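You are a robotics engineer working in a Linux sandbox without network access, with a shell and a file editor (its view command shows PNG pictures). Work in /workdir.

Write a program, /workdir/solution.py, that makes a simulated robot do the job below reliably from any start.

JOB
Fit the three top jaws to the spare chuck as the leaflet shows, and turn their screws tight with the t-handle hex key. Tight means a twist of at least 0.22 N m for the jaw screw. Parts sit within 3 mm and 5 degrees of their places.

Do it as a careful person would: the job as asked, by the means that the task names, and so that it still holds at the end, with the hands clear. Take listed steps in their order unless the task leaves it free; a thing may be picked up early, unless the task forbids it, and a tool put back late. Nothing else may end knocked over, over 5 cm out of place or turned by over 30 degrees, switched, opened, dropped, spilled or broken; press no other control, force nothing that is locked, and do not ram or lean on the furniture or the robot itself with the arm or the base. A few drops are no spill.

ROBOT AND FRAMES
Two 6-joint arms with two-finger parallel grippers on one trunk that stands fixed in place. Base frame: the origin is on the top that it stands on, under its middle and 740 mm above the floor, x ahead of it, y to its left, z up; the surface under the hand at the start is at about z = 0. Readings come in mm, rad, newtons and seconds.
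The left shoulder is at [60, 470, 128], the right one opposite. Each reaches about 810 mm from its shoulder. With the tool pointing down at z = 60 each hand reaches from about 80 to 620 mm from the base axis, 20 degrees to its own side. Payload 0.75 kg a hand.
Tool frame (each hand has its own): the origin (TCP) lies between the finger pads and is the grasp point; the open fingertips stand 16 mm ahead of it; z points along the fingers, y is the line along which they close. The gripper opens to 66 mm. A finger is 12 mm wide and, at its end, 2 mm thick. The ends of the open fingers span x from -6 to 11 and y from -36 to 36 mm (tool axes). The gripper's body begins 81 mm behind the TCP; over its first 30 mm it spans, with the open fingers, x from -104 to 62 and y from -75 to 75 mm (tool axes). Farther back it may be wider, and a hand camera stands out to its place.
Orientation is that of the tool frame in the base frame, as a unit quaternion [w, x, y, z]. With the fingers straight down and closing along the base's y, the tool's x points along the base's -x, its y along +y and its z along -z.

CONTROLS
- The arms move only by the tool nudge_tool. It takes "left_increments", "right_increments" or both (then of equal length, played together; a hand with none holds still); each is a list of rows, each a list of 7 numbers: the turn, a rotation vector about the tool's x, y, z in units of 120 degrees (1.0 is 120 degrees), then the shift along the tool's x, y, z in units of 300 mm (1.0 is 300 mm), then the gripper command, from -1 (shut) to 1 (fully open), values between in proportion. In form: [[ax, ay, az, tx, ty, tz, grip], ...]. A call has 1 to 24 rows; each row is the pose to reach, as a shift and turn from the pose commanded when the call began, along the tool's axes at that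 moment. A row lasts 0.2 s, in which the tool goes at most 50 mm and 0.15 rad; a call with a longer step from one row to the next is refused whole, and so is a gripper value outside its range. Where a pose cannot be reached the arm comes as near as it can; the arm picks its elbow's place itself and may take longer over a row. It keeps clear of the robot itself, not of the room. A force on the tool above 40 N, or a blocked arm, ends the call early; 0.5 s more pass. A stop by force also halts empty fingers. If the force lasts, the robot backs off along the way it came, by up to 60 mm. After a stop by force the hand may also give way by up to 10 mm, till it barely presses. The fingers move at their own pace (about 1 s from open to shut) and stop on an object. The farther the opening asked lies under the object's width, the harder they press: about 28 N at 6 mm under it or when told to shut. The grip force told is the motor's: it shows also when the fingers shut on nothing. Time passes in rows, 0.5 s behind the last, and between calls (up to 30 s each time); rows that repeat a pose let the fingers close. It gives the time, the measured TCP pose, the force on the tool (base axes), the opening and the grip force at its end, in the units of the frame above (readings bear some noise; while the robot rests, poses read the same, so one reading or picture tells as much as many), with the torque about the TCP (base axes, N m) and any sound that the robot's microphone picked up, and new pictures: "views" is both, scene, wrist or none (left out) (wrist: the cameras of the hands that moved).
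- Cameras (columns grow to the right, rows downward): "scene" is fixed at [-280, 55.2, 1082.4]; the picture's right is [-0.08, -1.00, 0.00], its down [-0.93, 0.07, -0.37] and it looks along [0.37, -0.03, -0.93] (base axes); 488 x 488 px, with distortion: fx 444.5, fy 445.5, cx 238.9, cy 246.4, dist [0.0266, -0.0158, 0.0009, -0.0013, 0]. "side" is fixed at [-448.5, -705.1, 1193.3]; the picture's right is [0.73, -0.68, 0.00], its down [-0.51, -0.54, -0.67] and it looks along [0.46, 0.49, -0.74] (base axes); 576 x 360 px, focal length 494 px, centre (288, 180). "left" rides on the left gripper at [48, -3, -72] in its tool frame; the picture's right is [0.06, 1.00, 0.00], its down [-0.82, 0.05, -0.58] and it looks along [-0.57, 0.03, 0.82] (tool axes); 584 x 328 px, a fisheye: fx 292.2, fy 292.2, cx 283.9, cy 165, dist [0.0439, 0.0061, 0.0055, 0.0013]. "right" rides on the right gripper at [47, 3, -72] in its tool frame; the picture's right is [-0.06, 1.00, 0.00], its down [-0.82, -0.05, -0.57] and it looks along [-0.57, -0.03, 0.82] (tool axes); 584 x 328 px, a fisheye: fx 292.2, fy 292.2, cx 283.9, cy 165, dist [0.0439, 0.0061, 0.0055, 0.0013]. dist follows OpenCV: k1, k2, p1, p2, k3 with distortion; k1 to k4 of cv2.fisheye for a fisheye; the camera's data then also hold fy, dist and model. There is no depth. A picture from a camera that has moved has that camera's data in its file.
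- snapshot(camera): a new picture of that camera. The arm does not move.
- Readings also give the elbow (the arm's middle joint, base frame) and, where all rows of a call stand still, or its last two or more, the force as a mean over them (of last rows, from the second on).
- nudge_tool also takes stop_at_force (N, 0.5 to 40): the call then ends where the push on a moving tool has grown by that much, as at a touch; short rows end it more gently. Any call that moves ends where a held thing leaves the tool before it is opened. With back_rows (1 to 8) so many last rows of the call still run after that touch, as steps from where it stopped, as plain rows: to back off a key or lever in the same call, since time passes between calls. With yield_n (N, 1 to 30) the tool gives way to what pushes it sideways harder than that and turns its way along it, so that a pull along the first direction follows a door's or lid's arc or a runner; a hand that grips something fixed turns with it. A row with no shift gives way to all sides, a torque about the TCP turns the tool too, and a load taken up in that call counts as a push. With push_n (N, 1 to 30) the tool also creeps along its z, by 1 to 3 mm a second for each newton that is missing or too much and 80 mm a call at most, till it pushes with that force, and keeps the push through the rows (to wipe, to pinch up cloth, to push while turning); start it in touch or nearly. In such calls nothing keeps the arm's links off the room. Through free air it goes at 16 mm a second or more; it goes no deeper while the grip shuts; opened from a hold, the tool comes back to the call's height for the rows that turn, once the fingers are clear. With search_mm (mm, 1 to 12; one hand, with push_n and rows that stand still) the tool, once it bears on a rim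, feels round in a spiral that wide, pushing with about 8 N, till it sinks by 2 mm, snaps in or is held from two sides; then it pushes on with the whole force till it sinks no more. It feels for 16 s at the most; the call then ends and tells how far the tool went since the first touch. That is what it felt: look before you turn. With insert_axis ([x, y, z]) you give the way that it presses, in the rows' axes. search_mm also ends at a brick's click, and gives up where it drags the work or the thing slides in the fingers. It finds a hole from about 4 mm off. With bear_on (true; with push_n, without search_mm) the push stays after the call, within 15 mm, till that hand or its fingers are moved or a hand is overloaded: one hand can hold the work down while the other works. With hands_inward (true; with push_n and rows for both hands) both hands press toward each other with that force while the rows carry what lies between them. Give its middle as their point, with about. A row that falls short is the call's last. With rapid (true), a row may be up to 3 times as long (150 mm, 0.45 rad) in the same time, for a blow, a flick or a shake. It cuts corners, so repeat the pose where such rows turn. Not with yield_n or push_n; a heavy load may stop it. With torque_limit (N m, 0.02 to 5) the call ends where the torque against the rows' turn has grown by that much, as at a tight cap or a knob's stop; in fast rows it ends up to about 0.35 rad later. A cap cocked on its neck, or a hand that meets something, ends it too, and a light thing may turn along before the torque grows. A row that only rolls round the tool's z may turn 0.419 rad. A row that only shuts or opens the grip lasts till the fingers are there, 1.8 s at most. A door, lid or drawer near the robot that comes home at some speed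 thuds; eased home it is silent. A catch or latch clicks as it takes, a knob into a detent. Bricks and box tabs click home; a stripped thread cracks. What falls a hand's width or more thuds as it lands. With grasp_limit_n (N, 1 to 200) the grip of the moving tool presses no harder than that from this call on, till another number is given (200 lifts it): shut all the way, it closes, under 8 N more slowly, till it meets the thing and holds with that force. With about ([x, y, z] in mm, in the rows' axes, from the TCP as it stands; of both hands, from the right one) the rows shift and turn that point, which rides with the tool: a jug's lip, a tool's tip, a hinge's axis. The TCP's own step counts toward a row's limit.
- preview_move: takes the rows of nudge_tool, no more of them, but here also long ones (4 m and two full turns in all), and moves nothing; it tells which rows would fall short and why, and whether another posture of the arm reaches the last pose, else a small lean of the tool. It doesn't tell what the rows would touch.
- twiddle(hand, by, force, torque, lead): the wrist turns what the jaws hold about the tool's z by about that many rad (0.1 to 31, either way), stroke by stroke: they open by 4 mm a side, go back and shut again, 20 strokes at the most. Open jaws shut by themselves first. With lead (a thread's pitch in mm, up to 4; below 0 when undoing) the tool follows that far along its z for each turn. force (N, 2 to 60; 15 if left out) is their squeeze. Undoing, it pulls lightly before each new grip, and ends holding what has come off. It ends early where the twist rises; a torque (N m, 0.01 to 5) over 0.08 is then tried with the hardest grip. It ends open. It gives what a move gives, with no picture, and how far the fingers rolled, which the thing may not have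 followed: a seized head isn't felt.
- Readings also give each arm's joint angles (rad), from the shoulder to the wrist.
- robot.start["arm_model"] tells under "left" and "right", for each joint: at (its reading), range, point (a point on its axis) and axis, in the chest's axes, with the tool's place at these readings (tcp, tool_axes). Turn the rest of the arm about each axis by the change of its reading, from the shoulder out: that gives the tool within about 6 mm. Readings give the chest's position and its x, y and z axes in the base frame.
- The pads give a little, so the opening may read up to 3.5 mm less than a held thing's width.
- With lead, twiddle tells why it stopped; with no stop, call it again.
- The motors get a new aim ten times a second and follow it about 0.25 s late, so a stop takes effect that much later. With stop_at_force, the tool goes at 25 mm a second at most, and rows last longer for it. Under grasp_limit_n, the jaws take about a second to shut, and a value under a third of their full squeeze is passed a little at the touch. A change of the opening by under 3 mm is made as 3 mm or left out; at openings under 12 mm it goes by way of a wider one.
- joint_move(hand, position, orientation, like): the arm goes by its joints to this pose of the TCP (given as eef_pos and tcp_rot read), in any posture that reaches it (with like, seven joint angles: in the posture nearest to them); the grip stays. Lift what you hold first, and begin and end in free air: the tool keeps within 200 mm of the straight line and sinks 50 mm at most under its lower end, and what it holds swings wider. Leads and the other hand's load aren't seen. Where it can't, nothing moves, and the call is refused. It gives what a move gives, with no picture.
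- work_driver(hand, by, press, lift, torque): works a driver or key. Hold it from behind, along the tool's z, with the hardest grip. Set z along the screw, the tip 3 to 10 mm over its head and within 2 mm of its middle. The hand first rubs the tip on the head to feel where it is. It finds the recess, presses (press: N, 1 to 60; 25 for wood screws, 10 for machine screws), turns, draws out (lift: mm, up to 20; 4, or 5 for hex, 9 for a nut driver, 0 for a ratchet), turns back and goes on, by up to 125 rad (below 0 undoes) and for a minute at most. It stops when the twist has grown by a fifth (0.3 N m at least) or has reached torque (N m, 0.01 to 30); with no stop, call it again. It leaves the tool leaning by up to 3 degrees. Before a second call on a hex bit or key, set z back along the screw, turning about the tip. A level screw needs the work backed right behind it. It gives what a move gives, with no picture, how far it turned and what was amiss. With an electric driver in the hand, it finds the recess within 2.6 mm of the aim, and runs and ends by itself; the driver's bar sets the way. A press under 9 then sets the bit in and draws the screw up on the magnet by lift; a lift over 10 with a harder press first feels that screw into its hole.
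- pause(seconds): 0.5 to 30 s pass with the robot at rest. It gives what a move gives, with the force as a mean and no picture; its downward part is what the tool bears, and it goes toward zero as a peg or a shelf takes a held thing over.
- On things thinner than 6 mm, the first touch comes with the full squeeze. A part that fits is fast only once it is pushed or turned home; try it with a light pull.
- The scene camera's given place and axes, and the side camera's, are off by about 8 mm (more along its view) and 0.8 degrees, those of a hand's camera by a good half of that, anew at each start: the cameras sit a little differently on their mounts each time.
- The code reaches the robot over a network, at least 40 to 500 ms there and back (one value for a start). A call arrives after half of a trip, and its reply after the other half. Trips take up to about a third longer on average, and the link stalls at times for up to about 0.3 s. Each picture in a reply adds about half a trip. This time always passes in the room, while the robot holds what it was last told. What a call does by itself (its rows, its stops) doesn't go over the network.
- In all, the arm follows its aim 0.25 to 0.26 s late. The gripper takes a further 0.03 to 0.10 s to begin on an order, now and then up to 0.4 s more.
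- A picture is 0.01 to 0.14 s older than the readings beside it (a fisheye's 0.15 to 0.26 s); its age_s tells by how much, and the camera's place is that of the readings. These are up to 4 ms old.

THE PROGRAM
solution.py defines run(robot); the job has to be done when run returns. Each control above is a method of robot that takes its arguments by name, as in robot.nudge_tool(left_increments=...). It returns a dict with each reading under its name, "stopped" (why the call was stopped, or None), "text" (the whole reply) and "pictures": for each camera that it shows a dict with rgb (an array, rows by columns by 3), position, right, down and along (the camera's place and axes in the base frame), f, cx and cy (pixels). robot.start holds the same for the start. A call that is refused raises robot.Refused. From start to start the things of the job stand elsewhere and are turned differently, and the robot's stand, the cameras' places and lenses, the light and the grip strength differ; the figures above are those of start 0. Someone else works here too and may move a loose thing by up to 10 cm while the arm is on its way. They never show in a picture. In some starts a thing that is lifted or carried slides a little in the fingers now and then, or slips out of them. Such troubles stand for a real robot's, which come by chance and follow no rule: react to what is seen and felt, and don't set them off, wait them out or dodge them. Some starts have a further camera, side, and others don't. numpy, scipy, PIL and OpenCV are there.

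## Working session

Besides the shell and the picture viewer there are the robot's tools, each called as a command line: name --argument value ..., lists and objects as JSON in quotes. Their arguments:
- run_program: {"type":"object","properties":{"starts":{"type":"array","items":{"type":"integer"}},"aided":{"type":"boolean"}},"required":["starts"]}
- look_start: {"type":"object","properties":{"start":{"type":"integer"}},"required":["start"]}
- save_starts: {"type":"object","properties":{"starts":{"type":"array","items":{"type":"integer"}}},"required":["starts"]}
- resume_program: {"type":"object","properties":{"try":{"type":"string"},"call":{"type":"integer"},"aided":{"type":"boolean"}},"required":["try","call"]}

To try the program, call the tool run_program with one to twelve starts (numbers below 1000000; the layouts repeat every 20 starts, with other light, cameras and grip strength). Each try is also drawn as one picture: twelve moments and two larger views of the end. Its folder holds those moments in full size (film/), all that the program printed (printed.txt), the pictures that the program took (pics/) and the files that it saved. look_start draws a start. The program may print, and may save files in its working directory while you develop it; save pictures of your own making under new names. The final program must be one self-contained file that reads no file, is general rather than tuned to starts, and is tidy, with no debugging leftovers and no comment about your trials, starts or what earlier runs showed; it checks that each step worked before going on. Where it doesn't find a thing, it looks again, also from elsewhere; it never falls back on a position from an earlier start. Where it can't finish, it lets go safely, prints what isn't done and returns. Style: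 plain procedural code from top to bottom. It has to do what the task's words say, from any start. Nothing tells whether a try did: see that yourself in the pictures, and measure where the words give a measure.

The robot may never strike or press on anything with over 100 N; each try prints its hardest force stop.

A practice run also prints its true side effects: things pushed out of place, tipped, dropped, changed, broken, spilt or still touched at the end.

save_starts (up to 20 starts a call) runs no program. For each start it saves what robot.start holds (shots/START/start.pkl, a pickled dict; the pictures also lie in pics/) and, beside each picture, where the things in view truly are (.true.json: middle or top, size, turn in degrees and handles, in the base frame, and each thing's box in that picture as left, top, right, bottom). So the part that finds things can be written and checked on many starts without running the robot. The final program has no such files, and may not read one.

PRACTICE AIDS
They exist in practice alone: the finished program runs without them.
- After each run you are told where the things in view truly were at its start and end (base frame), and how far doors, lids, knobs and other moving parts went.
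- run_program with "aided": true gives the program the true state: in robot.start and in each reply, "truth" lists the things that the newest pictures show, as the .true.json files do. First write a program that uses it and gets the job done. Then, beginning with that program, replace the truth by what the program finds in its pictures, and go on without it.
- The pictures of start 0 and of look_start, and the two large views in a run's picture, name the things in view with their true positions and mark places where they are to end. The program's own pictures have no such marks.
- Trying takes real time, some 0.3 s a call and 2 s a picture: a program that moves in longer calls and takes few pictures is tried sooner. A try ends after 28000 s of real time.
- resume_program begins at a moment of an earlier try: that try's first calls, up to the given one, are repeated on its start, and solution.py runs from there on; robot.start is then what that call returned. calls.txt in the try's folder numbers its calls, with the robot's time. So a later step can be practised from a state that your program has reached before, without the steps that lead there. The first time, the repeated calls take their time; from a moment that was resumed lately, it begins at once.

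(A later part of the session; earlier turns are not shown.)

```bash
cd /workdir && cat src/7_fitting.py src/8_screws.py src/9_key.py
```

```text
# ------------------------------------------------------------------ nuts and jaws

def on_chuck(world, slot):
    """What has been fitted so far, as (model, pose) pairs, when this slot is seen at this pose."""
    out = []
    for other in world["slots"]:
        T = slot @ turn("z", 120 * np.round((yaw_of(other["pose"]) - yaw_of(slot)) / 120))
        out += [(model, T @ seat) for name, model, seat in (("nut", NUT, NUT_SEAT), ("jaw", JAW, JAW_SEAT))
                if other[name]]
    return out


def see_slot(view, world, slot):
    """The slot's pose as this view has it, which is what counts for a hand in this posture."""
    T, share, _ = locate(behind(view, on_chuck(world, slot)), CHUCK, slot, (0.6, 0.6, 1.5, 4, 4, 2.5), 12)
    return T if share > 0.55 else slot


def press_in(robot, hand, direction, force=8, search=3):
    """Pushes along a direction of the base frame and feels for the way in."""
    axis = ARMS[hand]["aim"][:3, :3].T @ direction
    return send(robot, hand, [ARMS[hand]["aim"]], push_n=force, search_mm=search, insert_axis=[float(x) for x in axis])


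def nut_at(slot, depth, side=0, height=0, cant=0):
    """A nut whose lower left front corner lies so deep in the slot. Canted (0 to 1), that corner leads."""
    corner = shift(15, 8.3, 0)
    return (slot @ NUT_SEAT @ shift(depth - 29.1, side, height) @ corner @ turn("z", -7 * cant) @ turn("y", -10 * cant)
            @ inv(corner))


def nut_corner(slot, T):
    """Depth, side and height of that corner for a nut whose pose is T."""
    return apply(inv(nut_at(slot, 0)) @ T, (15, 8.3, 0)) - (15, 8.3, 0)


def nut_grips(robot, world, slot):
    """Grips by the back of the neck, from either end, with which the hand can get to the slot."""
    grips = []
    for tilt in (20, 27, 33, 38, 10):
        grip = shift(-4, 0, 10.7) @ down(tilt) @ shift(-8.3, 0, -13.8)
        poses = [nut_at(slot, *place) @ grip for place in ((-7, 0, 20, 1), (-7, 0, -1, 1), (16, 0, 0, 0))]
        if room(poses, 24, [leaflet_solid(world)]) > 0 and route(robot, world, "left", poses[0], poses[1:]):
            grips += [(turn("z", flip), grip) for flip in (0, 180)]
    return grips


def start_nut(robot, world, slot):
    """Slides the held nut into the slot as far as the fingers allow. Gives the slot's pose, or None.

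    The leading corner goes into the open middle of the slot's mouth and is then drawn to its floor and wall.
    """
    hand, arm = "left", ARMS["left"]

    def tool(*place):
        return nut_at(slot, *place) @ inv(arm["load"])

    def corner():
        return nut_corner(slot, load(hand))

    if not travel(robot, world, hand, tool(-7, -2.5, 20, 1)):
        return None
    for attempt in range(8):
        view = look(robot, hand)
        if see_load(view) < 0.5 or not allowed(robot, hand, [tool(-6, -2.5, 4, 1), tool(14)]):
            return None
        slot = see_slot(view, world, slot)
        dp("corner", corner(), P(inv(arm["load"])), P(slot))
        glide(robot, hand, tool(-6.5, -2.5, 4.5, 1))
        if attempt == 0:
            continue
        settle(robot, hand, tool(-3, -2.5, 4.5, 1), 1.8, apply(arm["load"], (15, 8.3, 0)))
        dp("  settled", corner())
        glide(robot, hand, tool(3.5, -2.5, 4.5, 1), step=1.5, free=False)
        dp("  touch", corner())
        glide(robot, hand, tool(5, 6, -6, 1), step=1.5, free=False)
        dp("  drawn", corner())
        if np.abs(corner()[1:]).max() < 1.6:
            glide(robot, hand, tool(9, 3, -3, 0.6), step=1.5, free=False)
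            dp("  in", corner())
        if corner()[0] > 3.5:
            glide(robot, hand, tool(17, 0, 0, 0), step=1.5, free=False)
            dp("  home", corner())
            if corner()[0] > 10 and np.abs(corner()[1:]).max() < 2:
                return slot
        glide(robot, hand, shift(*slot[:3, 0] * (corner()[0] + 6)) @ pose(hand), step=2)
    return None


def see_nut(view, slot):
    """How deep the nut lies in the slot, or None if it does not show there."""
    guess = nut_at(slot, 20)
    T, share, _ = locate(behind(view, [(CHUCK, slot)]), NUT, guess, (1.5, 3, 2, 20, 0.6, 0.5), 3,
                         [shift(x) for x in range(-12, 11, 2)])
    top = colours(view, T, [(x, y, 18.3) for x in (-12, -8, 8, 12) for y in (-3, 3)])
    dp("see_nut", round(share, 2), nut_corner(slot, T), np.median(top, 0))
    return nut_corner(slot, T)[0] if share > 0.45 and np.median(top[:, 1]) > 50 else None


def push_nut_home(robot, world, slot):
    """Lets go of the nut and pushes it to the slot's end with the shut fingers."""
    hand, arm = "left", ARMS["left"]
    depth = nut_corner(slot, load(hand))[0]
    tilt = 180 - lean_of(inv(arm["load"])) - 8
    pusher = shift(-15 - 7.3 * np.tan(np.radians(tilt + 11.3)), 0, 11) @ down(tilt) @ shift(-8.3, 0, -13.8)
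    set_fingers(robot, hand, 25)
    glide(robot, hand, nut_at(slot, depth - 4, 0, 2) @ pusher, step=3)
    settle(robot, hand, nut_at(slot, depth - 4) @ pusher, 1.7, tries=3)
    set_fingers(robot, hand, 0)
    for beyond in (6, 9, 12):
        glide(robot, hand, nut_at(slot, 29.1 + beyond) @ pusher, step=2, free=False)
        dp("pushed", nut_corner(slot, pose(hand) @ inv(pusher)))
        glide(robot, hand, nut_at(slot, 24) @ pusher, step=3)
        view = look(robot, hand)
        slot = see_slot(view, world, slot)
        depth = see_nut(view, slot)
        if depth is None or depth > 28.4:
            break
    glide(robot, hand, shift(z=40) @ pose(hand))
    return depth is not None and depth > 28.4


def fit_nut(robot, world, slot):
    grips = nut_grips(robot, world, slot["pose"])
    for _ in range(6):
        survey(robot, world, "left", {kind: sum(not s[kind] for s in world["slots"]) for kind in ("nut", "jaw")})
        if pick(robot, world, "left", "nut", grips) is not None:
            seen = start_nut(robot, world, slot["pose"])
            if seen is not None and push_nut_home(robot, world, seen):
                slot["nut"] = True
                return
            raise Failed("nut")
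    raise Failed("a T-nut could not be slid into its slot")


def jaw_grips(robot, world, slot):
    """Grips across the jaw, over its weight, with which the hand can get to its seat."""
    grips = []
    for heading, tilt in ((180, 10), (180, 20), (180, 0), (0, 10), (0, 0), (180, 28), (180, -10), (0, 20), (0, -10)):
        grip = shift(-2, 0, 21) @ turn("z", heading) @ down(tilt) @ shift(-2, 0, -2)
        poses = [slot @ shift(z=z) @ JAW_SEAT @ grip for z in (50, -2)]
        if room(poses, 44, [leaflet_solid(world)] + parts_around(world)) > 3 and route(robot, world, "left", poses[0], poses[1:]):
            grips.append((np.eye(4), grip))
    return grips


def set_jaw(robot, world, slot):
    """Sets the held jaw on its master jaw. Gives whether it sits there."""
    hand, arm = "left", ARMS["left"]
    if not travel(robot, world, hand, slot @ shift(z=48) @ JAW_SEAT @ inv(arm["load"])):
        return False
    for height in (14, 7, None):
        view = look(robot, hand)
        if see_load(view) < 0.5:
            return False
        slot = see_slot(view, world, slot)
        dp("jaw at", P(inv(slot @ JAW_SEAT) @ load(hand)), P(slot), P(inv(arm["load"])))
        if height:
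            glide(robot, hand, slot @ shift(z=height) @ JAW_SEAT @ inv(arm["load"]))
    if not lower_into(robot, hand, slot @ JAW_SEAT, 5.5, 1.3):
        return False
    view = look(robot, hand)
    see_load(view)
    slot = see_slot(view, world, slot)
    dp("jaw pressed", P(inv(slot @ JAW_SEAT) @ load(hand)))
    set_fingers(robot, hand, 44)
    glide(robot, hand, shift(z=30) @ pose(hand))
    view = look(robot, hand)
    slot = see_slot(behind(view, [(JAW, slot @ JAW_SEAT)]), world, slot)
    T, share, _ = locate(view, JAW, slot @ JAW_SEAT, (4, 4, 4, 3, 3, 3), 10)
    dp("jaw sits", round(share, 2), P(inv(slot @ JAW_SEAT) @ T))
    return True


def fit_jaw(robot, world, slot):
    grips = jaw_grips(robot, world, slot["pose"])
    for _ in range(6):
        survey(robot, world, "left", {"jaw": sum(not s["jaw"] for s in world["slots"])})
        if pick(robot, world, "left", "jaw", grips) is not None:
            if set_jaw(robot, world, slot["pose"]):
                slot["jaw"] = True
                return
            raise Failed("jaw")
    raise Failed("a top jaw could not be set on its master jaw")


# ------------------------------------------------------------------ screws

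def see_jawed(view, slot):
    T, share, _ = locate(view, JAWED_CHUCK, slot, (0.6, 0.6, 1.5, 4, 4, 2.5), 12)
    dp("jawed", round(share, 2), P(T))
    return T if share > 0.5 else slot


def hole_of(slot):
    """The upright axis of a slot's screw, from the level of the master jaw's top."""
    return shift(*(slot @ HOLE)[:3, 3])


def screw_grip(robot, world, slot):
    """A heading and a grip by the head with which the right hand can bring a screw to its hole."""
    hand, solids, options = "right", furniture(world) + parts_around(world), []
    for heading in range(0, 360, 15):
        for tilt in range(-40, 41, 10):
            grip = shift(z=23.5 + 0.07 * abs(tilt)) @ down(tilt) @ shift(-3.4, 0, -13.8)
            poses = [hole_of(slot) @ turn("z", heading) @ shift(z=z) @ grip for z in (45, 10)]
            if all(reachable(hand, T) for T in poses) and room(poses, 26, solids) > 1:
                cost = abs(tilt - 5) + max(0, 60 - bend(hand, poses[0])) + 0.05 * abs(joints(hand, poses[0])[5])
                options.append((cost, heading, grip, poses))
    for _, heading, grip, poses in sorted(options, key=lambda item: item[0])[:25]:
        if route(robot, world, hand, poses[0], poses[1:]):
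            return heading, grip
    raise Failed("the hand cannot reach a screw's hole")


def set_screw(robot, world, slot, heading):
    """Stands the held screw in the jaw's hole. Gives whether it is seen there."""
    hand, arm = "right", ARMS["right"]

    def at(height):
        return hole_of(slot) @ turn("z", heading) @ shift(z=height)

    if not travel(robot, world, hand, at(45) @ inv(arm["load"])):
        return False
    for height in (31, 23):
        view = look(robot, hand)
        if see_load(view) < 0.5:
            return False
        slot = see_jawed(view, slot)
        dp("screw", P(inv(arm["load"])), P(inv(at(0)) @ load(hand)))
        settle(robot, hand, at(height) @ inv(arm["load"]), 1.0, arm["load"][:3, 3], 3)
    if not lower_into(robot, hand, at(7), 15, 4):
        return False
    set_fingers(robot, hand, 26)
    glide(robot, hand, shift(z=25) @ pose(hand))
    view = look(robot, hand)
    slot = see_jawed(view, slot)
    T, share, _ = locate(behind(view, [(JAWED_CHUCK, slot)]), SCREW_HEAD, at(2), (2, 2, 0.5, 1, 1, 10), 3,
                         [shift(z=z) for z in range(-6, 16, 3)])
    dp("stands", round(share, 2), P(inv(at(0)) @ T))
    return True


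def fit_screw(robot, world, slot):
    heading, grip = screw_grip(robot, world, slot["pose"])
    dp("grip", heading, P(grip))
    for _ in range(6):
        survey(robot, world, "right", {"screw": sum(not s["screw"] for s in world["slots"]), "key": 1})
        world["screw"] = [shift(*T[:3, 3]) for T in world["screw"]]
        grips = [(turn("z", a), grip) for a in (180, 270, 225, 315, 135, 90)]
        if pick(robot, world, "right", "screw", grips) is not None:
            if set_screw(robot, world, slot["pose"], heading):
                slot["screw"] = True
                return
            raise Failed("screw")
    raise Failed("a screw could not be stood in its jaw")


# ------------------------------------------------------------------ the key

KEY_GRIP = shift(z=77) @ down()
OTHER = {"left": "right", "right": "left"}
STROKE_START, STROKE = -160, 307


def take_key(robot, world, hand):
    """Takes the standing key by its handle, along its shaft, and draws it out. Gives the pose that it had."""
    key, arm = world["key"][0], ARMS[hand]
    flip = min((turn("z", 0), turn("z", 180)), key=lambda F: abs(joints(hand, key @ F @ KEY_GRIP)[5]))
    for _ in range(3):
        arm["opening"] = KINDS["key"][2]
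        if not travel(robot, world, hand, within_reach(hand, level(key) @ flip @ shift(22, 0, 55) @ KEY_GRIP)):
            break
        for x, z in ((18, 38), (0, 0)):
            T, share, _ = locate(look(robot, hand), KEY, key, (2, 2, 8, 1.2, 1.2, 1.5), 25,
                                 [turn("z", a) for a in (-8, -4, 0, 4, 8)])
            dp("key", round(share, 2), P(T))
            if share < 0.5:
                break
            key = T
            glide(robot, hand, within_reach(hand, key @ flip @ shift(x, 0, z) @ KEY_GRIP), step=6)
        else:
            settle(robot, hand, key @ flip @ KEY_GRIP, 0.8, (0, 0, 0))
            if grasp(robot, hand, "key", key):
                dp("key held", arm["width"], P(inv(arm["load"])))
                world["key"] = []
                glide(robot, hand, within_reach(hand, key @ shift(z=48 if key[2, 3] < 50 else 18) @ inv(arm["load"])), step=3)
                return key
            set_fingers(robot, hand, KINDS["key"][2])
    raise Failed(f"the {hand} hand could not take the key")


def key_at(hand, slot, height, wrist):
    """The tool's pose with the key's tip so high over a screw's axis and the last joint at this angle."""
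    arm, tip = ARMS[hand], hole_of(slot) @ shift(z=height)
    heading = 0
    for _ in range(2):
        heading += joints(hand, tip @ turn("z", heading) @ inv(arm["load"]))[5] - wrist
    return tip @ turn("z", heading) @ inv(arm["load"])


def key_room(hand, slot):
    """How well the hand reaches a screw with the key: the bend left in its elbow."""
    return bend(hand, hole_of(slot["pose"]) @ shift(z=38) @ KEY_GRIP)


def bring_key(robot, world, hand, slot):
    """Takes the key over a screw and the free hand beside it, to watch. Gives the slot's pose for the key's hand."""
    watcher = OTHER[hand]
    rest(robot, world, watcher)
    if not travel(robot, world, hand, within_reach(hand, key_at(hand, slot, 42, 0))):
        raise Failed("the key could not be brought to a screw")
    seen = see_jawed(behind(look(robot, hand), [(KEY, load(hand))]), slot)
    ARMS[watcher]["opening"] = 66
    for heading in np.array([90, 70, 110, 55, 125]) * (1 if watcher == "left" else -1):
        T = hole_of(slot) @ turn("z", heading) @ shift(215, 0, 165) @ down(42) @ shift(-47, 0, 72)
        if room([T], 66, furniture(world)) > 5 and travel(robot, world, watcher, T):
            return seen
    raise Failed("the free hand cannot get a view of the key")


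def see_tip(robot, hand, slot):
    """Corrects the place of the key's tip in the hand, across and up the watching camera's picture."""
    arm = ARMS[hand]
    view = behind(look(robot, OTHER[hand]), [(finger_shape(arm["width"]), pose(hand))])
    seen = see_jawed(behind(view, [(KEY, load(hand))]), slot)
    guess = hole_of(seen) @ inv(hole_of(slot)) @ load(hand)
    T, share, _ = locate(view, KEY, guess, (2, 2, 2, 4, 4, 3), 12)
    if share > 0.5:
        miss, sight = T[:3, 3] - guess[:3, 3], T[:3, 3] - view["camera"][:3, 3]
        miss -= sight * (miss[:2] @ sight[:2]) / (sight[:2] @ sight[:2])
        arm["load"] = inv(pose(hand)) @ shift(*miss) @ load(hand)
        dp("   tip", round(share, 2), "miss", miss, "load", arm["load"][:3, 3], "at", (inv(hole_of(slot)) @ load(hand))[:3, 3])


def sight_key(robot, hand, slot):
    """Turns the key back to the start of a stroke. It tips in the fingers, so it is seen from two sides on the way."""
    for wrist in (STROKE_START + 90, STROKE_START):
        roll(robot, hand, wrist - ARMS[hand]["q"][5])
        see_tip(robot, hand, slot)


def twist(reply, hand):
    return reply[hand + "_wrist_torque"][2]


def stroke(robot, hand, slot):
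    """Turns the key through one stroke under a light push, over the screw's axis. Gives whether the twist rose."""
    for step in (5, 7, 7, 7):
        off = apply(inv(hole_of(slot)), pose(hand)[:3, 3])
        reply = roll(robot, hand, STROKE / 4, step, (*-0.5 * off[:2], 0), torque_limit=0.2, push_n=PUSH)
        dp("   ", off[:2], (inv(hole_of(slot)) @ load(hand))[:3, 3], reply[hand + "_contact_force"], twist(reply, hand), ARMS[hand]["width"], round(180 - lean_of(pose(hand)), 1))
        if reply["stopped"] or twist(reply, hand) > 0.2:
            return True
    return False


def pull_tight(robot, hand):
    """Turns on in small steps to about twice the twist that is asked, then lets off. Gives the twist that it reached."""
    twists = []
    while len(twists) < 14 and sum(t > 0.46 for t in twists) < 2 and ARMS[hand]["q"][5] < 172:
        twists.append(twist(roll(robot, hand, 2), hand))
    dp("twists", twists, ARMS[hand]["width"])
    for _ in range(12):
        if twist(roll(robot, hand, -1.5), hand) < 0.05:
            break
    return min(sorted(twists)[-2:], default=0)


def draw_key(robot, hand, slot):
    if not ARMS[hand]["sure"]:
        renew_aim(robot, hand)
    glide(robot, hand, shift(z=slot[2, 3] + 38 - load(hand)[2, 3]) @ pose(hand), step=3)


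def tighten(robot, world, hand, slot):
    """Runs a screw down with the held key and turns it tight. The key stays in its head."""
    arm = ARMS[hand]
    seen = bring_key(robot, world, hand, slot["pose"])
    for count in range(12):
        sight_key(robot, hand, seen)
        top = 28 if slot["tight"] else max(28, 31.7 - count)
        settle(robot, hand, key_at(hand, seen, top + 3, STROKE_START), 0.8, arm["load"][:3, 3], 4)
        dp("over", P(inv(hole_of(seen)) @ load(hand)))
        glide(robot, hand, key_at(hand, seen, top - 4, STROKE_START), step=2, free=False)
        dp("down", P(inv(hole_of(seen)) @ load(hand)))
        rose = stroke(robot, hand, seen)
        tight = rose and pull_tight(robot, hand) > 0.33
        see_tip(robot, hand, seen)
        dp("stroke", rose, tight)
        if tight:
            slot["tight"] = True
            return seen
        draw_key(robot, hand, seen)
    raise Failed("a screw did not get tight")


def leave_key(robot, world, hand):
    """Lets go of the key where it stands and takes the hand away."""
    world["key"] = [level(load(hand))]
    set_fingers(robot, hand, 30)
    set_fingers(robot, hand, 56)
    glide(robot, hand, within_reach(hand, shift(z=50) @ pose(hand)), step=5)
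    rest(robot, world, hand)


def put_key_back(robot, world, home):
    hand, arm = "right", ARMS["right"]
    nearest = min(world["slots"], key=lambda slot: apart(hole_of(slot["pose"]), pose(hand)))
    sight_key(robot, hand, bring_key(robot, world, hand, nearest["pose"]))
    rest(robot, world, "left")
    for place in (level(home), level(home) @ turn("z", 180)):
        if travel(robot, world, hand, place @ shift(z=50) @ inv(arm["load"])):
            if lower_into(robot, hand, place @ shift(z=25), 17, 5, 0):
                glide(robot, hand, place @ shift(z=1) @ inv(arm["load"]), step=3, free=False)
                dp("home", P(inv(place) @ load(hand)))
                leave_key(robot, world, hand)
                return
    raise Failed("the key could not be put back")


def tighten_all(robot, world):
    """The right hand fetches the key and tightens what it reaches. For the rest it stands the key in a screw's head."""
    near = [slot for slot in world["slots"] if key_room("right", slot) > 40]
    far = [slot for slot in world["slots"] if key_room("right", slot) <= 40]
    both = max(world["slots"], key=lambda slot: min(key_room("left", slot), key_room("right", slot)))
    home = take_key(robot, world, "right")
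    turns = [("right", near)]
    if far:
        turns = [(hand, [slot for slot in slots if slot is not both] + [both]) for hand, slots in (("right", near), ("left", far))]
    for hand, slots in turns:
        if not ARMS[hand]["held"]:
            take_key(robot, world, hand)
        for slot in slots:
            seen = tighten(robot, world, hand, slot)
            checkpoint(f"tight{DEV['n']}", (world, home, seen))
            if far and slot is both:
                rest(robot, world, OTHER[hand])
                leave_key(robot, world, hand)
            else:
                draw_key(robot, hand, seen)
    if far:
        take_key(robot, world, "right")
    put_key_back(robot, world, home)
```

```bash
cd /workdir && cat dev/hook.py dev/r4.py dev/r7.py dev/off.py dev/show.py dev/lg.py dev/load.py; ls runs | tail -30; df -h . | tail -1
```

```text
# ================= DEV HOOKS
import pickle, time, os, traceback
np.set_printoptions(precision=1, suppress=True, linewidth=200)
DEV = {"n": 0, "log": [], "views": [], "time": 0, "truth": None, "out": open("dev.txt", "w")}
def dp(*a):
    print(f"[{DEV['n']} {DEV['time']:.0f}s]", *a, file=DEV["out"], flush=True)
def P(T):
    return f"({T[0,3]:.1f},{T[1,3]:.1f},{T[2,3]:.1f} yaw {yaw_of(T):.1f} lean {lean_of(T):.1f})"
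class Spy:
    def __init__(self, robot):
        self.r = robot; self.start = robot.start; self.Refused = robot.Refused
        DEV["truth"] = robot.start.get("truth")
    def __getattr__(self, name):
        f = getattr(self.r, name)
        def call(**k):
            r = f(**k)
            DEV["n"] += 1
            DEV["time"] = r.get("time", DEV["time"])
            if r.get("truth"): DEV["truth"] = r["truth"]
            DEV["log"].append((DEV["n"], name, k, {a: b for a, b in r.items() if a != "pictures"}))
            if r.get("stopped"): dp("  STOP", name, r["stopped"][:200])
            return r
        return call
_look = look
def look(robot, hand):
    flush_views(3)
    v = _look(robot, hand); v["n"] = DEV["n"]; v["fits"] = []; v["truth"] = DEV["truth"]; DEV["views"].append(v); return v
VIEWS = open("views.pkl", "wb")
def flush_views(keep):
    while len(DEV["views"]) > keep:
        v = {k: x for k, x in DEV["views"].pop(0).items() if k not in ("smooth", "maps")}
        pickle.dump(v, VIEWS); VIEWS.flush()
_locate = locate
def locate(view, model, *a, **k):
    r = _locate(view, model, *a, **k)
    if "fits" in view and r[1] > 0.3:
        view["fits"].append((visible_edges(view, model, inv(view["camera"]) @ r[0])[1], r[1], r[0]))
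    return r
def checkpoint(name, state):
    pickle.dump((DEV["n"], ARMS, state), open(f"ck_{name}.pkl", "wb")); dp("checkpoint", name)
def restore(robot, path):
    n, arms, state = pickle.load(open(path, "rb"))
    DEV["n"] = n; ARMS.update(arms); note(robot.start)
    for a in ARMS.values():
        if a.get("held"): a["held"] = min((k[0] for k in KINDS.values()), key=lambda m: abs(len(points_of(m)) - len(points_of(a["held"]))))
    return state
def finish():
    pickle.dump(DEV["log"], open("log.pkl", "wb"))
    flush_views(0)
def run(robot):
    t = time.process_time()
    try:
        main(Spy(robot))
    except Exception:
        print(traceback.format_exc()[-330:]); dp(traceback.format_exc())
    finally:
        finish(); print("calls", DEV["n"], "time", round(DEV["time"]), "cpu", round(time.process_time() - t))
def trace(name, show=lambda r: r):
    f = globals()[name]
    def g(*a, **k):
        r = f(*a, **k)
        dp(name, show(r)); return r
    globals()[name] = g
trace("pick", lambda r: r is not None and [(P(r), a["width"], P(inv(a["load"]))) for a in ARMS.values() if a["held"]])
trace("press_in", lambda r: [l for l in r["text"].split("\n") if "since" in l])
trace("choose_grip", lambda r: r and (P(r[0] @ r[1]), round(180 - lean_of(r[2])), round(yaw_of(r[2]))))
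trace("nut_grips", lambda r: [round(180 - lean_of(g)) for f, g in r[::2]])
trace("jaw_grips", lambda r: [(round(yaw_of(g)), round(180 - lean_of(g))) for f, g in r])
def flow(robot, world):
    for name, step in (("nut", fit_nut), ("jaw", fit_jaw), ("screw", fit_screw)):
        if name == "screw": rest(robot, world, "left")
        for k, slot in enumerate(world["slots"]):
            if not slot[name]:
                step(robot, world, slot); checkpoint(f"{name}{k}", world)
    tighten_all(robot, world)
    print("ALL DONE")
def main(robot):
    global PUSH
    PUSH = (1, 3)[int(robot.start["left_eef_pos"][0] * 10) % 2]; dp("PUSH", PUSH)
    start_arms(robot)
    world = {"leaflet": find_leaflet(robot.start["pictures"]["scene"])[1], "nut": [], "jaw": [], "screw": [], "key": []}
    clear_leaflet(robot)
    for h in ARMS:
        calibrate_mount(robot, h)
    world["chuck"] = chuck = calibrate_arms(robot)
    dp("chuck", P(chuck), ARMS["left"]["offset"], ARMS["right"]["offset"])
    poses = [chuck @ turn("z", a) for a in (0, 120, 240)]
    world["slots"] = [{"pose": T, "nut": False, "jaw": False, "screw": False, "tight": False} for T in sorted(poses, key=lambda T: T[0, 0] + 0.3 * T[1, 0])]
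    checkpoint("cal", world)
    flow(robot, world)
def main(robot):
    world = restore(robot, "/workdir/runs/017_start8/ck_screw2.pkl")
    for a in ARMS.values(): a["held"] = None
    for s in world["slots"]: s["tight"] = False
    world["key"] = []
    survey(robot, world, "right", {"key": 1})
    flow(robot, world)
import pickle,sys,json,glob,time,numpy as np
exec(''.join(open(f).read() for f in sorted(glob.glob('src/[1-9]*.py'))))
np.set_printoptions(precision=2,suppress=True,linewidth=200)
sys.path.insert(0,'dev')
from mont import mont
from load import load_views
def views(run,a=0,b=99999):
    V=[v for v in load_views(run) if a<=v['n']<=b]
    for v in V: v['smooth']=cv2.GaussianBlur(v['rgb'].astype(np.float32),(0,0),.6)
    return V
def ck(run,name): return pickle.load(open(f'runs/{run}/ck_{name}.pkl','rb'))
def truth(run):
    s=int(run.split('start')[1])%20; out={}
    for f in glob.glob(f'shots/{s}/pics/*.true.json'):
        for t in json.load(open(f))['things']: out[t['name'],tuple(t['centre'])]=t
    return list(out.values())
def P(T): return f"({T[0,3]:.1f},{T[1,3]:.1f},{T[2,3]:.1f} yaw {yaw_of(T):.1f} lean {lean_of(T):.1f})"
def draw(v,items,s=2,g=.7,crop=None):
    im=cv2.resize((255*(v['rgb'][:,:,::-1]/255.)**g).astype(np.uint8),None,fx=s,fy=s,interpolation=cv2.INTER_CUBIC)
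    for k,(m,T) in enumerate(items):
        for p in visible_edges(v,m,inv(v['camera'])@T)[1]: cv2.circle(im,tuple(int(x) for x in np.round(((p+.5)*s-.5)*16)),int(16*max(.7,s*.28)),[(0,255,0),(0,0,255),(255,0,255),(255,255,0)][k%4],-1,cv2.LINE_AA,4)
    if crop is not None:
        u,w=np.array(crop[:2])*s; r=int(crop[2]*s); im=np.pad(im,((r,r),(r,r),(0,0)))[int(w):int(w)+2*r,int(u):int(u)+2*r]
    return np.ascontiguousarray(im)
def rect(v,T,ax,rng,s=6,g=.6):
    u,w=np.meshgrid(np.arange(rng[0],rng[1],1/s),np.arange(rng[3],rng[2],-1/s))
    uv=project(v,apply(inv(v['camera'])@T,np.stack(np.broadcast_arrays(*ax(u,w)),-1)))
    im=cv2.remap(v['rgb'][:,:,::-1].copy(),uv.astype(np.float32),None,cv2.INTER_CUBIC)
    im=(255*(im/255.)**g).astype(np.uint8)
    for x in range(-200,200,5):
        X=int((x-rng[0])*s); Y=int((rng[3]-x)*s); l=12 if x%10==0 else 6
        cv2.line(im,(X,0),(X,l),(255,0,0),1); cv2.line(im,(0,Y),(l,Y),(255,0,0),1)
        if x%10==0: cv2.putText(im,str(x),(X-8,25),0,.4,(255,0,0),1); cv2.putText(im,str(x),(14,Y+4),0,.4,(255,0,0),1)
    return im
def joint(fn,d,free,items,reaches=(4,3,3,2,2,2,1.5),sig=2.0):
    """items: [view, T in camera frame]"""
    d=dict(d); d0=dict(d)
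    for reach in reaches:
        m=fn(d); dm=[]
        for k in free:
            e=dict(d); e[k]+=1e-3; dm.append((fn(e)['edges'][:,:3]-m['edges'][:,:3])/1e-3)
        n=len(free); A=np.eye(n)/sig**2; b=np.array([(d0[k]-d[k])/sig**2 for k in free]); keep=[];res=[]
        for v,T in items:
            i,uv,nr=visible_edges(v,m,T)
            if len(i)<12: keep.append(None); continue
            off,cl=find_steps(v,uv,nr,reach); w=cl*np.where(crowded(uv,nr),.2,1)/(1+(off/(.35*reach))**2)**2
            Q=m['edges'][i,:3]
            J=np.column_stack([((project(v,apply(T@exp(x),Q))-uv)*nr).sum(1)/1e-4 for x in np.eye(6)*1e-4])
            K=np.column_stack([((project(v,apply(T,Q+x[i]*1e-3))-uv)*nr).sum(1)/1e-3 for x in dm])
            Hp=J.T@(w[:,None]*J)+np.diag([100,100,100,.003,.003,.003]); Hpk=J.T@(w[:,None]*K); g=J.T@(w*off)
            Hi=np.linalg.inv(Hp)
            A+=K.T@(w[:,None]*K)-Hpk.T@Hi@Hpk; b+=K.T@(w*off)-Hpk.T@Hi@g
            keep.append((Hi,Hpk,g)); res.append(np.mean(np.minimum(2*cl,1)*(np.abs(off)<.7)))
        x=np.linalg.solve(A,b)
        for k,val in zip(free,x): d[k]+=val
        for it,kp in zip(items,keep):
            if kp: it[1]=it[1]@exp(kp[0]@(kp[2]-kp[1]@x))
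    s=np.sqrt(np.diag(np.linalg.inv(A)))*.4
    print(' '.join(f'{k}={d[k]:.2f}({e:.2f})' for k,e in zip(free,s))); print('shares',np.round(res,2))
    return d
"""python3 dev/show.py run out cols scale [n ...] : views with overlays (rotated upright)"""
import sys,pickle,cv2,numpy as np,glob
sys.path.insert(0,'dev')
from mont import mont
def overlay(v,s=1,g=.75,best=None,marks=True):
    im=cv2.resize((255*(v['rgb'][:,:,::-1]/255.)**g).astype(np.uint8),None,fx=s,fy=s,interpolation=cv2.INTER_CUBIC)
    for k,(uv,sh,T) in enumerate(v['fits'] if marks else []):
        c=(0,255,0) if sh>.6 else (0,0,255)
        for p in uv: cv2.circle(im,tuple(int(x) for x in np.round(((p+.5)*s-.5)*16)),int(16*max(.6,s*.3)),c,-1,cv2.LINE_AA,4)
    cv2.putText(im,f"{v['n']} {v['hand']} "+' '.join(f'{f[1]:.2f}' for f in v['fits'][-6:]),(3,14),0,.5,(0,255,255),1)
    return im
if __name__=='__main__':
    from load import load_views; V=load_views(sys.argv[1])
    ns=sys.argv[5:]; marks='raw' not in ns; ns=[n for n in ns if n!='raw']
    def sel(n):
        return not ns or any((int(a.split('-')[0])<=n<=int(a.split('-')[-1])) for a in ns)
    mont([overlay(v,float(sys.argv[4]),marks=marks) for v in V if sel(v['n'])],sys.argv[2],int(sys.argv[3]))
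import pickle,sys,glob,numpy as np
L=pickle.load(open(glob.glob('runs/'+sys.argv[1])[0]+'/log.pkl','rb')); h=sys.argv[2]; a,b=int(sys.argv[3]),int(sys.argv[4])
for n,name,k,r in L:
    if a<=n<=b:
        if 'time' not in r: print(n,name,r['text'][:150] if name!='snapshot' else ''); continue
        rows=k.get(h+'_increments',[])
        extra=[l for l in r['text'].split('\n') if not l.startswith(('time','left_','right_','chest','left joints','right joints'))]
        print(n,name[:5],len(rows),{x:y for x,y in k.items() if 'incr' not in x and x!='seconds'} or '',r['time'],r[h+'_eef_pos'],'F',r[h+'_contact_force'],'w',r[h+'_width'],r[h+'_grip_force'],*extra)
import pickle,glob
def load_views(run):
    f=open(glob.glob(f'runs/{run}')[0]+'/views.pkl','rb'); V=[]
    while True:
        try: v=pickle.load(f)
        except EOFError: return V
        V+= v if isinstance(v,list) else [v]
012_start8
013_start0
013_start8
014_start11
014_start14
014_start17
014_start2
014_start23
014_start5
015_start0
015_start8
016_start8
017_start8
018_start8
019_start8
020_start8
021_start8
022_start8
023_start8
024_start8
025_start0
025_start1
025_start11
025_start14
025_start2
025_start3
025_start4
025_start5
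025_start6
025_start7
/dev/vda        252G  3.7G   78G   5% /
```

```bash
cd /workdir && awk '/checkpoint screw2/{f=1} f' runs/025_start1/dev.txt | cut -c1-170 | grep -v "^\[[0-9]* [0-9]*s\]     \[" | tail -120
```

```text
[739 1097s]    tip 0.82 miss [-2.5 -0.1 -0.3] load [-0.1 -0.2 55.7] at [ 2.8  2.2 49.5]
[743 1102s] over (0.7,-1.0,35.1 yaw -113.6 lean 0.2)
[744 1104s] down (-0.3,0.1,27.8 yaw -113.8 lean 0.0)
[750 1118s] jawed 0.8 (159.6,0.5,78.1 yaw 178.7 lean 0.1)
[750 1118s]    tip 0.8 miss [-1.  -0.   0.4] load [ 0.4 -1.1 55.3] at [-0.7 -0.4 24.1]
[750 1118s] stroke False False
[756 1129s] jawed 0.8 (159.0,-0.1,78.4 yaw 178.7 lean 0.1)
[756 1129s]    tip 0.74 miss [0.2 0.  1.6] load [ 0.6 -1.2 53.7] at [ 1.9  1.8 45.4]
[759 1134s] jawed 0.79 (159.3,0.4,78.3 yaw 178.7 lean 0.1)
[759 1134s]    tip 0.85 miss [-0.  -0.  -1.2] load [ 0.6 -1.3 54.8] at [-0.2  0.9 44.8]
[763 1139s] over (-1.3,1.3,33.1 yaw -113.6 lean 0.0)
[764 1141s] down (-0.2,1.0,30.3 yaw -113.7 lean 0.1)
[770 1155s] jawed 0.79 (159.4,0.4,78.0 yaw 178.7 lean 0.0)
[770 1155s]    tip 0.74 miss [0.5 0.  0.5] load [ 0.3 -0.8 54.3] at [ 0.2  1.5 23.5]
[770 1155s] stroke False False
[776 1167s] jawed 0.81 (159.4,0.2,78.3 yaw 178.7 lean 0.1)
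[776 1167s]    tip 0.7 miss [-0.2 -0.   1.1] load [ 0.1 -0.8 53.3] at [ 1.5  2.9 43.3]
[779 1172s] jawed 0.81 (159.4,0.2,78.2 yaw 178.6 lean 0.1)
[779 1172s]    tip 0.83 miss [-0.5 -0.  -1.4] load [-0.1 -1.2 54.7] at [-0.1  2.3 43.3]
[780 1174s] over (0.1,-0.4,32.6 yaw -113.7 lean 0.1)
[781 1175s] down (-0.2,1.5,26.6 yaw -114.0 lean 0.5)
[787 1189s] jawed 0.8 (159.4,0.3,78.1 yaw 178.6 lean 0.1)
[787 1189s]    tip 0.72 miss [0.  0.  0.8] load [-0.1 -1.2 53.9] at [-0.1  0.5 21.9]
[787 1189s] stroke False False
[793 1201s] jawed 0.8 (159.2,0.2,78.1 yaw 178.6 lean 0.1)
[793 1201s]    tip 0.78 miss [-0.3 -0.   1.5] load [-0.4 -1.1 52.4] at [ 1.   1.6 44.8]
[796 1206s] jawed 0.81 (159.2,0.3,78.1 yaw 178.6 lean 0.1)
[796 1206s]    tip 0.82 miss [ 0.3  0.  -1.6] load [-0.3 -0.7 53.9] at [ 0.4  2.4 43.9]
[800 1211s] over (0.4,-1.2,31.0 yaw -113.8 lean 0.3)
[801 1213s] down (0.2,1.8,28.7 yaw -113.7 lean 0.5)
[803 1220s]   STOP nudge_tool stopped in row 11 (right hand): the torque grew by the amount asked; the commanded pose is now the measured one
[813 1229s] twists [0.11, 0.27, 0.32, 0.34, 0.35, 0.38, 0.44, 0.46, 0.49, 0.53] 9.0
[817 1232s] jawed 0.8 (159.0,0.3,78.6 yaw 178.7 lean 0.1)
[817 1232s]    tip 0.81 miss [-1.5 -0.   1.1] load [-0.2  0.8 52.8] at [-0.6  2.8 22.3]
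[817 1232s] stroke True True
[817 1232s] checkpoint tight817
[833 1257s] key 0.86 (89.5,2.5,102.5 yaw 86.1 lean 1.5)
[836 1260s] key 0.92 (89.3,1.9,102.9 yaw 85.9 lean 1.4)
[842 1268s] key held 14.3 (-0.1,0.3,77.2 yaw -0.0 lean 179.8)
[849 1276s] jawed 0.81 (159.4,-0.2,78.8 yaw 58.8 lean 0.6)
[855 1284s] jawed 0.82 (159.6,-1.9,77.2 yaw 58.7 lean 0.3)
[855 1284s]    tip 0.81 miss [ 2.7 -0.1  0.6] load [-2.6  0.1 76.7] at [ 2.7  0.5 42.5]
[858 1289s] jawed 0.83 (159.2,-2.0,77.2 yaw 58.8 lean 0.2)
[858 1289s]    tip 0.77 miss [ 0.4 -0.   3.7] load [-2.6 -0.3 73. ] at [ 0.   3.2 47.1]
[862 1294s] over (-0.0,-0.2,33.3 yaw -91.8 lean 0.2)
[863 1296s] down (-0.4,-0.0,30.7 yaw -91.8 lean 0.1)
[869 1310s] jawed 0.82 (159.4,-2.2,77.3 yaw 58.4 lean 0.3)
[869 1310s]    tip 0.87 miss [ 2.6 -0.1  1.4] load [-0.5 -1.9 71.6] at [ 0.3  0.5 25.4]
[869 1310s] stroke False False
[875 1321s] jawed 0.81 (159.1,-2.1,77.2 yaw 58.6 lean 0.3)
[875 1321s]    tip 0.86 miss [ 0.1 -0.   1.8] load [-0.6 -1.9 69.9] at [ 0.3 -2.6 41.7]
[878 1326s] jawed 0.82 (159.2,-2.2,77.3 yaw 58.5 lean 0.2)
[878 1326s]    tip 0.8 miss [-0.7  0.  -2.3] load [-0.7 -1.2 72.2] at [ 1.4 -0.4 40.7]
[880 1328s] over (-0.5,0.3,33.4 yaw -91.8 lean 0.2)
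[881 1330s] down (0.2,-0.9,27.5 yaw -91.8 lean 0.2)
[887 1344s] jawed 0.81 (159.4,-2.3,77.5 yaw 58.7 lean 0.3)
[887 1344s]    tip 0.86 miss [ 1.9 -0.   2.1] load [ 0.9 -2.3 70. ] at [ 1.1  1.  24.5]
[887 1344s] stroke False False
[893 1356s] jawed 0.83 (159.3,-2.0,77.3 yaw 58.7 lean 0.3)
[893 1356s]    tip 0.85 miss [ 1.  -0.   1.3] load [-0.1 -2.3 68.7] at [-0.8 -2.4 41.4]
[896 1360s] jawed 0.84 (159.3,-1.9,77.3 yaw 58.7 lean 0.2)
[896 1360s]    tip 0.83 miss [-0.5  0.  -2.1] load [-0.1 -1.8 70.8] at [ 1.5  0.3 40.4]
[900 1365s] over (0.3,1.6,32.2 yaw -91.8 lean 0.3)
[901 1367s] down (0.8,0.2,27.1 yaw -91.8 lean 0.3)
[907 1381s] jawed 0.82 (159.3,-2.0,77.4 yaw 58.7 lean 0.3)
[907 1381s]    tip 0.82 miss [ 1.8 -0.  -0.2] load [ 1.3 -2.9 71. ] at [ 1.3  0.9 22. ]
[907 1381s] stroke False False
[913 1392s] jawed 0.84 (159.2,-1.9,77.3 yaw 58.8 lean 0.2)
[913 1392s]    tip 0.89 miss [ 1.5 -0.   3.1] load [-0.2 -2.9 67.9] at [-1.3 -3.3 43.2]
[916 1397s] jawed 0.83 (159.3,-1.8,77.3 yaw 58.7 lean 0.2)
[916 1397s]    tip 0.81 miss [-0.1  0.  -3.1] load [-0.2 -2.8 71. ] at [ 1.5 -0.9 41.4]
[918 1400s] over (-0.4,-0.5,31.8 yaw -92.1 lean 0.1)
[919 1402s] down (0.0,-2.1,27.6 yaw -92.1 lean 0.5)
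[925 1416s] jawed 0.82 (159.7,-2.4,77.6 yaw 58.5 lean 0.4)
[925 1416s]    tip 0.88 miss [-1.6  0.   1.4] load [-1.5 -1.8 69.7] at [ 0.7  3.6 25.7]
[925 1416s] stroke False False
[931 1427s] jawed 0.8 (159.6,-2.3,77.6 yaw 58.4 lean 0.4)
[931 1427s]    tip 0.78 miss [-2.   0.   2.3] load [ 0.5 -1.9 67.4] at [ 1.2 -0.8 41.8]
[934 1432s] jawed 0.8 (159.6,-2.3,77.6 yaw 58.4 lean 0.4)
[934 1432s]    tip 0.83 miss [-3.7  0.1 -1.3] load [ 0.6  1.9 68.6] at [-0.5  0.6 41.4]
[936 1435s] over (0.3,-0.6,30.6 yaw -91.3 lean 0.1)
[937 1437s] down (0.6,-0.6,26.2 yaw -91.3 lean 0.5)
[941 1448s]   STOP nudge_tool stopped in row 4 (left hand): the torque grew by the amount asked; the commanded pose is now the measured one
[946 1452s] twists [0.01, 0.01, 0.25, 0.57, 0.59] 12.4
[951 1456s] jawed 0.82 (159.5,-2.1,77.5 yaw 58.5 lean 0.3)
[951 1456s]    tip 0.89 miss [ 0.3 -0.   1.3] load [ 0.8  2.  67.4] at [ 1.  -0.7 26.6]
[951 1456s] stroke True True
[951 1456s] checkpoint tight951
[962 1471s] jawed 0.76 (159.6,-1.5,80.1 yaw 178.7 lean 0.3)
[968 1480s] jawed 0.83 (160.8,-2.1,75.5 yaw 178.7 lean 0.4)
[968 1480s]    tip 0.79 miss [-0.4  0.  -0.2] load [ 1.2  1.9 67.6] at [-3.5  2.7 40.6]
[971 1485s] jawed 0.81 (160.7,-2.2,75.4 yaw 178.8 lean 0.4)
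[971 1485s]    tip 0.77 miss [ 0.7 -0.   1. ] load [ 1.   1.2 66.6] at [-4.1 -0.8 42. ]
[972 1487s] over (0.5,-0.4,31.3 yaw -106.0 lean 0.3)
[973 1488s] down (1.2,-2.2,29.7 yaw -105.5 lean 0.9)
[979 1502s] jawed 0.84 (161.1,-2.7,75.4 yaw 178.6 lean 0.5)
[979 1502s]    tip 0.77 miss [-2.8  0.   0. ] load [-0.8  3.3 66.6] at [-3.  -0.7 28.6]
[979 1502s] stroke False False
[985 1514s] jawed 0.83 (161.2,-2.5,75.2 yaw 178.7 lean 0.5)
[985 1514s]    tip 0.78 miss [ 1.  -0.   0.1] load [-1.8  3.6 66.6] at [ 3.   4.  40.2]
[988 1519s] jawed 0.82 (160.8,-2.1,75.4 yaw 178.8 lean 0.4)
[988 1519s]    tip 0.74 miss [ 1.1 -0.  -0.5] load [-2.   2.5 67.1] at [-1.6  3.5 40.5]
[989 1521s] over (-0.1,-0.3,31.7 yaw -106.0 lean 0.1)
[990 1522s] down (-0.5,-1.3,26.7 yaw -106.0 lean 0.2)
[992 1528s]   STOP nudge_tool stopped in row 7 (left hand): the torque grew by the amount asked; the commanded pose is now the measured one
[996 1532s] twists [0.03, 0.25, 0.55, 0.65] 12.0
[1001 1536s] jawed 0.84 (160.9,-2.1,75.3 yaw 178.8 lean 0.4)
[1001 1536s]    tip 0.82 miss [-3.6  0.1  1.9] load [ 0.8  0.2 65.2] at [-1.  -1.2 25.6]
[1001 1536s] stroke True True
[1001 1536s] checkpoint tight1001
[1018 1562s] key 0.79 (90.7,-1.2,103.1 yaw 141.7 lean 0.7)
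[1021 1566s] key 0.89 (90.8,-1.2,101.8 yaw 141.6 lean 1.6)
[1024 1571s] key held 13.9 (0.0,0.2,76.8 yaw -179.6 lean 179.7)
[1031 1580s] jawed 0.78 (158.9,-0.8,78.5 yaw 179.0 lean 0.2)
[1037 1589s] jawed 0.8 (159.0,0.6,78.7 yaw 178.3 lean 0.0)
[1037 1589s]    tip 0.71 miss [-1.  -0.  -1.5] load [-1.2 -0.1 78.3] at [-0.2  0.2 42.8]
[1040 1594s] jawed 0.79 (159.3,0.5,78.5 yaw 178.4 lean 0.2)
[1040 1594s]    tip 0.82 miss [-1.7 -0.  -0.6] load [-1.8 -1.6 79. ] at [-1.2 -0.8 43.2]
[1052 1615s] lower (-0.2,-0.0,15.4 yaw -0.1 lean 0.2) (0.6,-0.4,0.1 yaw -0.2 lean 0.2)
[1053 1618s] home (0.1,0.1,1.6 yaw -0.1 lean 0.2)
```

View /workdir/start0/pics/000_scene.png

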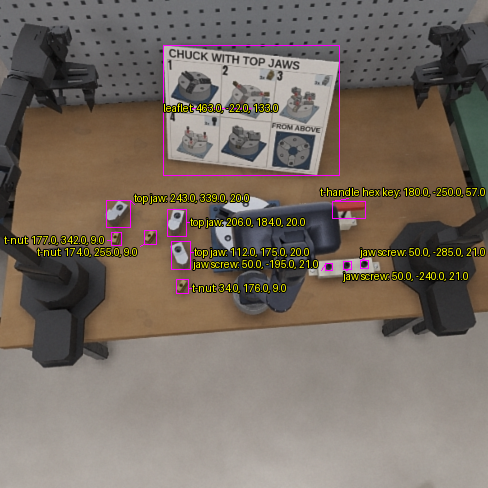

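```bash
cd /workdir && for s in 0 1 2 3 4 5 6 7 11 14; do echo "== $s"; grep -E "chuck|nut_grips|choose_grip" runs/025_start$s/dev.txt | head -7 | cut -c1-150; done; grep -n "corner\|settled\|touch\|drawn\| in \|home\|STOP" runs/025_start2/dev.txt | head -40
```

```text
== 0
[48 83s] chuck (159.1,0.1,78.3 yaw 59.5 lean 0.0) [-0.9 -0.3 -0.   0.5 -1.6  0.2] [ 0.6 -0.2  0.4 -1.4 -0.8 -1.9]
[56 83s] nut_grips [33, 38]
[75 112s] choose_grip ('(34.3,176.6,-1.1 yaw 143.9 lean 0.0)', 33, 0)
== 1
[48 82s] chuck (159.3,-0.4,78.3 yaw -61.2 lean 0.0) [-0.5  0.1  0.6 -0.3 -1.7  0.2] [-1.8 -0.2  0.   3.   2.6 -1.5]
[56 82s] nut_grips [33, 38]
[69 105s] choose_grip ('(0.6,197.9,-1.5 yaw 3.6 lean 0.0)', 33, 0)
[117 178s] nut_grips [20, 27, 33, 38]
[118 178s] choose_grip ('(137.9,237.2,-0.0 yaw 148.5 lean 0.0)', 20, 0)
[141 212s] choose_grip ('(140.0,178.2,-2.1 yaw 168.7 lean 0.0)', 20, 0)
[189 286s] nut_grips [20, 27, 33, 38, 10]
== 2
[55 113s] chuck (161.7,101.1,78.3 yaw -60.6 lean 0.0) [-0.7  0.1  0.2  0.9 -1.2 -1.2] [-1.4  0.  -0.1  2.8  0.9 -0.2]
[60 113s] nut_grips [20, 27, 33, 38, 10]
[114 204s] choose_grip ('(-0.8,162.9,-1.6 yaw 160.1 lean 0.0)', 20, 0)
[125 224s] choose_grip ('(55.9,276.7,-0.9 yaw 27.0 lean 0.0)', 20, 0)
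== 3
[48 78s] chuck (157.7,0.1,78.3 yaw -59.6 lean 0.0) [ 0.7 -0.6  0.4 -1.7  0.7  0.5] [ 0.9 -0.3  0.4 -0.1 -1.9 -0.4]
[57 78s] nut_grips [38]
[70 98s] choose_grip ('(-3.7,222.3,-1.0 yaw 165.1 lean 0.0)', 38, 0)
[120 172s] nut_grips [20, 27, 33, 38]
[124 172s] choose_grip ('(31.6,329.3,-0.5 yaw -165.7 lean 0.0)', 20, 0)
[156 204s] choose_grip ('(156.5,206.0,-0.7 yaw 13.0 lean 0.0)', 27, 0)
[207 273s] nut_grips [20, 27, 33, 38, 10]
== 4
[55 97s] chuck (154.6,2.5,78.3 yaw -59.8 lean 0.0) [-1.6  0.   0.1  3.8  0.7  0.8] [ 0.5  0.  -0.1  0.3  0.2 -0.7]
[63 97s] nut_grips [33, 38]
[87 136s] choose_grip ('(123.9,252.2,-1.2 yaw 161.7 lean 0.0)', 33, 0)
== 5
[48 96s] chuck (167.2,0.5,78.3 yaw -59.5 lean 0.0) [ 2.  -0.4  0.2 -3.   0.6 -0.6] [ 0.8 -0.   0.2 -0.5 -3.2  1. ]
[57 96s] nut_grips [38]
[76 135s] choose_grip ('(-0.5,216.4,-1.3 yaw 159.6 lean 0.0)', 38, 0)
[127 231s] nut_grips [20, 27, 33, 38]
[128 231s] choose_grip ('(86.2,200.8,-0.7 yaw 7.9 lean 0.0)', 20, 0)
[178 319s] nut_grips [20, 27, 33, 38]
[179 319s] choose_grip ('(62.0,158.8,-1.1 yaw 161.9 lean 0.0)', 20, 0)
== 6
[48 73s] chuck (159.6,0.9,78.3 yaw -60.0 lean 0.0) [-1.2  0.5  0.   3.5 -0.7 -2.9] [ 2.1  0.8 -0.7 -3.7 -1.5 -0.1]
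[56 73s] nut_grips [27, 33, 38]
[92 119s] choose_grip ('(3.7,123.1,-0.6 yaw 33.3 lean 0.0)', 27, 0)
== 7
[48 76s] chuck (159.3,0.3,78.3 yaw -60.3 lean 0.0) [-0.6  0.1 -0.1  1.1 -0.4 -0.5] [ 0.4 -0.1  0.3 -0.6 -0.9 -1.6]
[56 76s] nut_grips [33, 38]
[70 92s] choose_grip ('(50.5,156.9,-0.7 yaw 177.0 lean 0.0)', 33, 0)
== 11
[50 80s] chuck (153.4,-50.8,78.3 yaw -60.0 lean 0.0) [-0.1  0.2 -0.   0.4  2.1 -0.6] [ 0.7  0.3  0.2 -1.7  0.8 -1. ]
[57 80s] nut_grips [27, 33, 38]
[93 127s] choose_grip ('(-13.1,283.9,-1.4 yaw 147.3 lean 0.0)', 27, 0)
[168 234s] nut_grips [33, 38]
[169 234s] choose_grip ('(128.3,243.3,0.0 yaw 165.9 lean 0.0)', 33, 0)
[219 301s] nut_grips [20, 27, 33, 38, 10]
[220 301s] choose_grip ('(24.1,83.8,-0.7 yaw 23.6 lean 0.0)', 38, 0)
== 14
[62 130s] chuck (156.8,48.6,78.3 yaw -60.7 lean 0.0) [-0.7  0.  -0.1 -0.3 -0.7 -0.4] [ 0.3  1.1 -0.7 -2.6  3.2  0.3]
[68 130s] nut_grips [20, 27, 33, 38]
[81 155s] choose_grip ('(9.2,257.2,-0.8 yaw 7.6 lean 0.0)', 20, 0)
[153 272s] nut_grips [20, 27, 33, 38, 10]
[155 272s] choose_grip ('(-7.3,179.6,-1.8 yaw 160.9 lean 0.0)', 20, 0)
[205 358s] nut_grips [20, 27, 33, 38, 10]
[206 358s] choose_grip ('(-2.6,115.1,-0.4 yaw 16.4 lean 0.0)', 20, 0)
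9:[147 264s] corner [-6.7 -3.  21.6] (-8.3,-0.0,24.0 yaw 0.2 lean 160.8) (161.7,101.1,78.3 yaw 179.4 lean 0.0)
10:[151 268s] corner [-5.7 -2.6  4.4] (-8.3,-0.1,24.1 yaw 0.3 lean 160.8) (161.7,101.1,78.3 yaw 179.4 lean 0.0)
11:[153 271s]   settled [-2.6 -2.1  4. ]
12:[154 274s]   touch [ 0.9 -1.7  4.6]
13:[155 277s]   drawn [ 1.8 -0.7  1.7]
14:[159 280s] corner [-5.9 -0.4  2. ] (-8.3,-0.1,24.1 yaw 0.4 lean 160.7) (161.7,101.1,78.3 yaw 179.4 lean 0.0)
15:[161 284s]   settled [-3.6 -2.2  3.5]
16:[162 286s]   touch [ 1.  -2.1  4.2]
17:[163 289s]   drawn [ 2.3 -0.7  1.6]
18:[167 292s] corner [-6.  -0.7  2. ] (-8.3,-0.1,24.1 yaw 0.4 lean 160.7) (161.7,101.1,78.3 yaw 179.4 lean 0.0)
19:[169 296s]   settled [-3.5 -2.6  3.8]
20:[170 298s]   touch [ 1.5 -2.9  4.8]
21:[171 301s]   drawn [ 2.4 -0.9  1.9]
22:[175 305s] corner [-5.4 -1.3  3.1] (-8.3,-0.1,24.1 yaw 0.5 lean 160.7) (161.7,101.1,78.3 yaw 179.4 lean 0.0)
23:[177 309s]   settled [-3.3 -1.6  4.1]
24:[178 311s]   touch [ 1.6 -2.8  4.1]
25:[179 314s]   drawn [ 1.9 -0.8  1.7]
26:[183 317s] corner [-5.6 -0.4  1.9] (-8.3,-0.1,24.0 yaw 0.5 lean 160.7) (161.7,101.1,78.3 yaw 179.4 lean 0.0)
27:[185 321s]   settled [-3.5 -1.9  4.5]
28:[186 323s]   touch [ 1.8 -3.   4.6]
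29:[187 326s]   drawn [ 2.9 -1.   1.8]
30:[191 330s] corner [-6.2 -0.8  2.5] (-8.3,-0.1,24.1 yaw 0.5 lean 160.6) (161.7,101.1,78.3 yaw 179.4 lean 0.0)
31:[193 333s]   settled [-4.2 -3.   4.6]
32:[194 336s]   touch [ 1.2 -2.5  5. ]
33:[195 339s]   drawn [ 2.3 -1.1  1.6]
34:[196 342s]   in [ 3.1 -0.9  1.5]
35:[200 346s] corner [-6.3 -1.3  2.1] (-8.4,-0.1,23.7 yaw 0.4 lean 160.5) (161.7,101.1,78.3 yaw 179.4 lean 0.0)
36:[202 350s]   settled [-3.4 -3.6  5.5]
37:[203 352s]   touch [ 1.4 -2.6  5.5]
38:[204 355s]   drawn [ 3.1 -0.7  2.4]
40:  File "solution.py", line 1522, in run
43:  File "solution.py", line 1559, in main
46:  File "solution.py", line 1543, in flow
49:  File "solution.py", line 1155, in fit_nut
```

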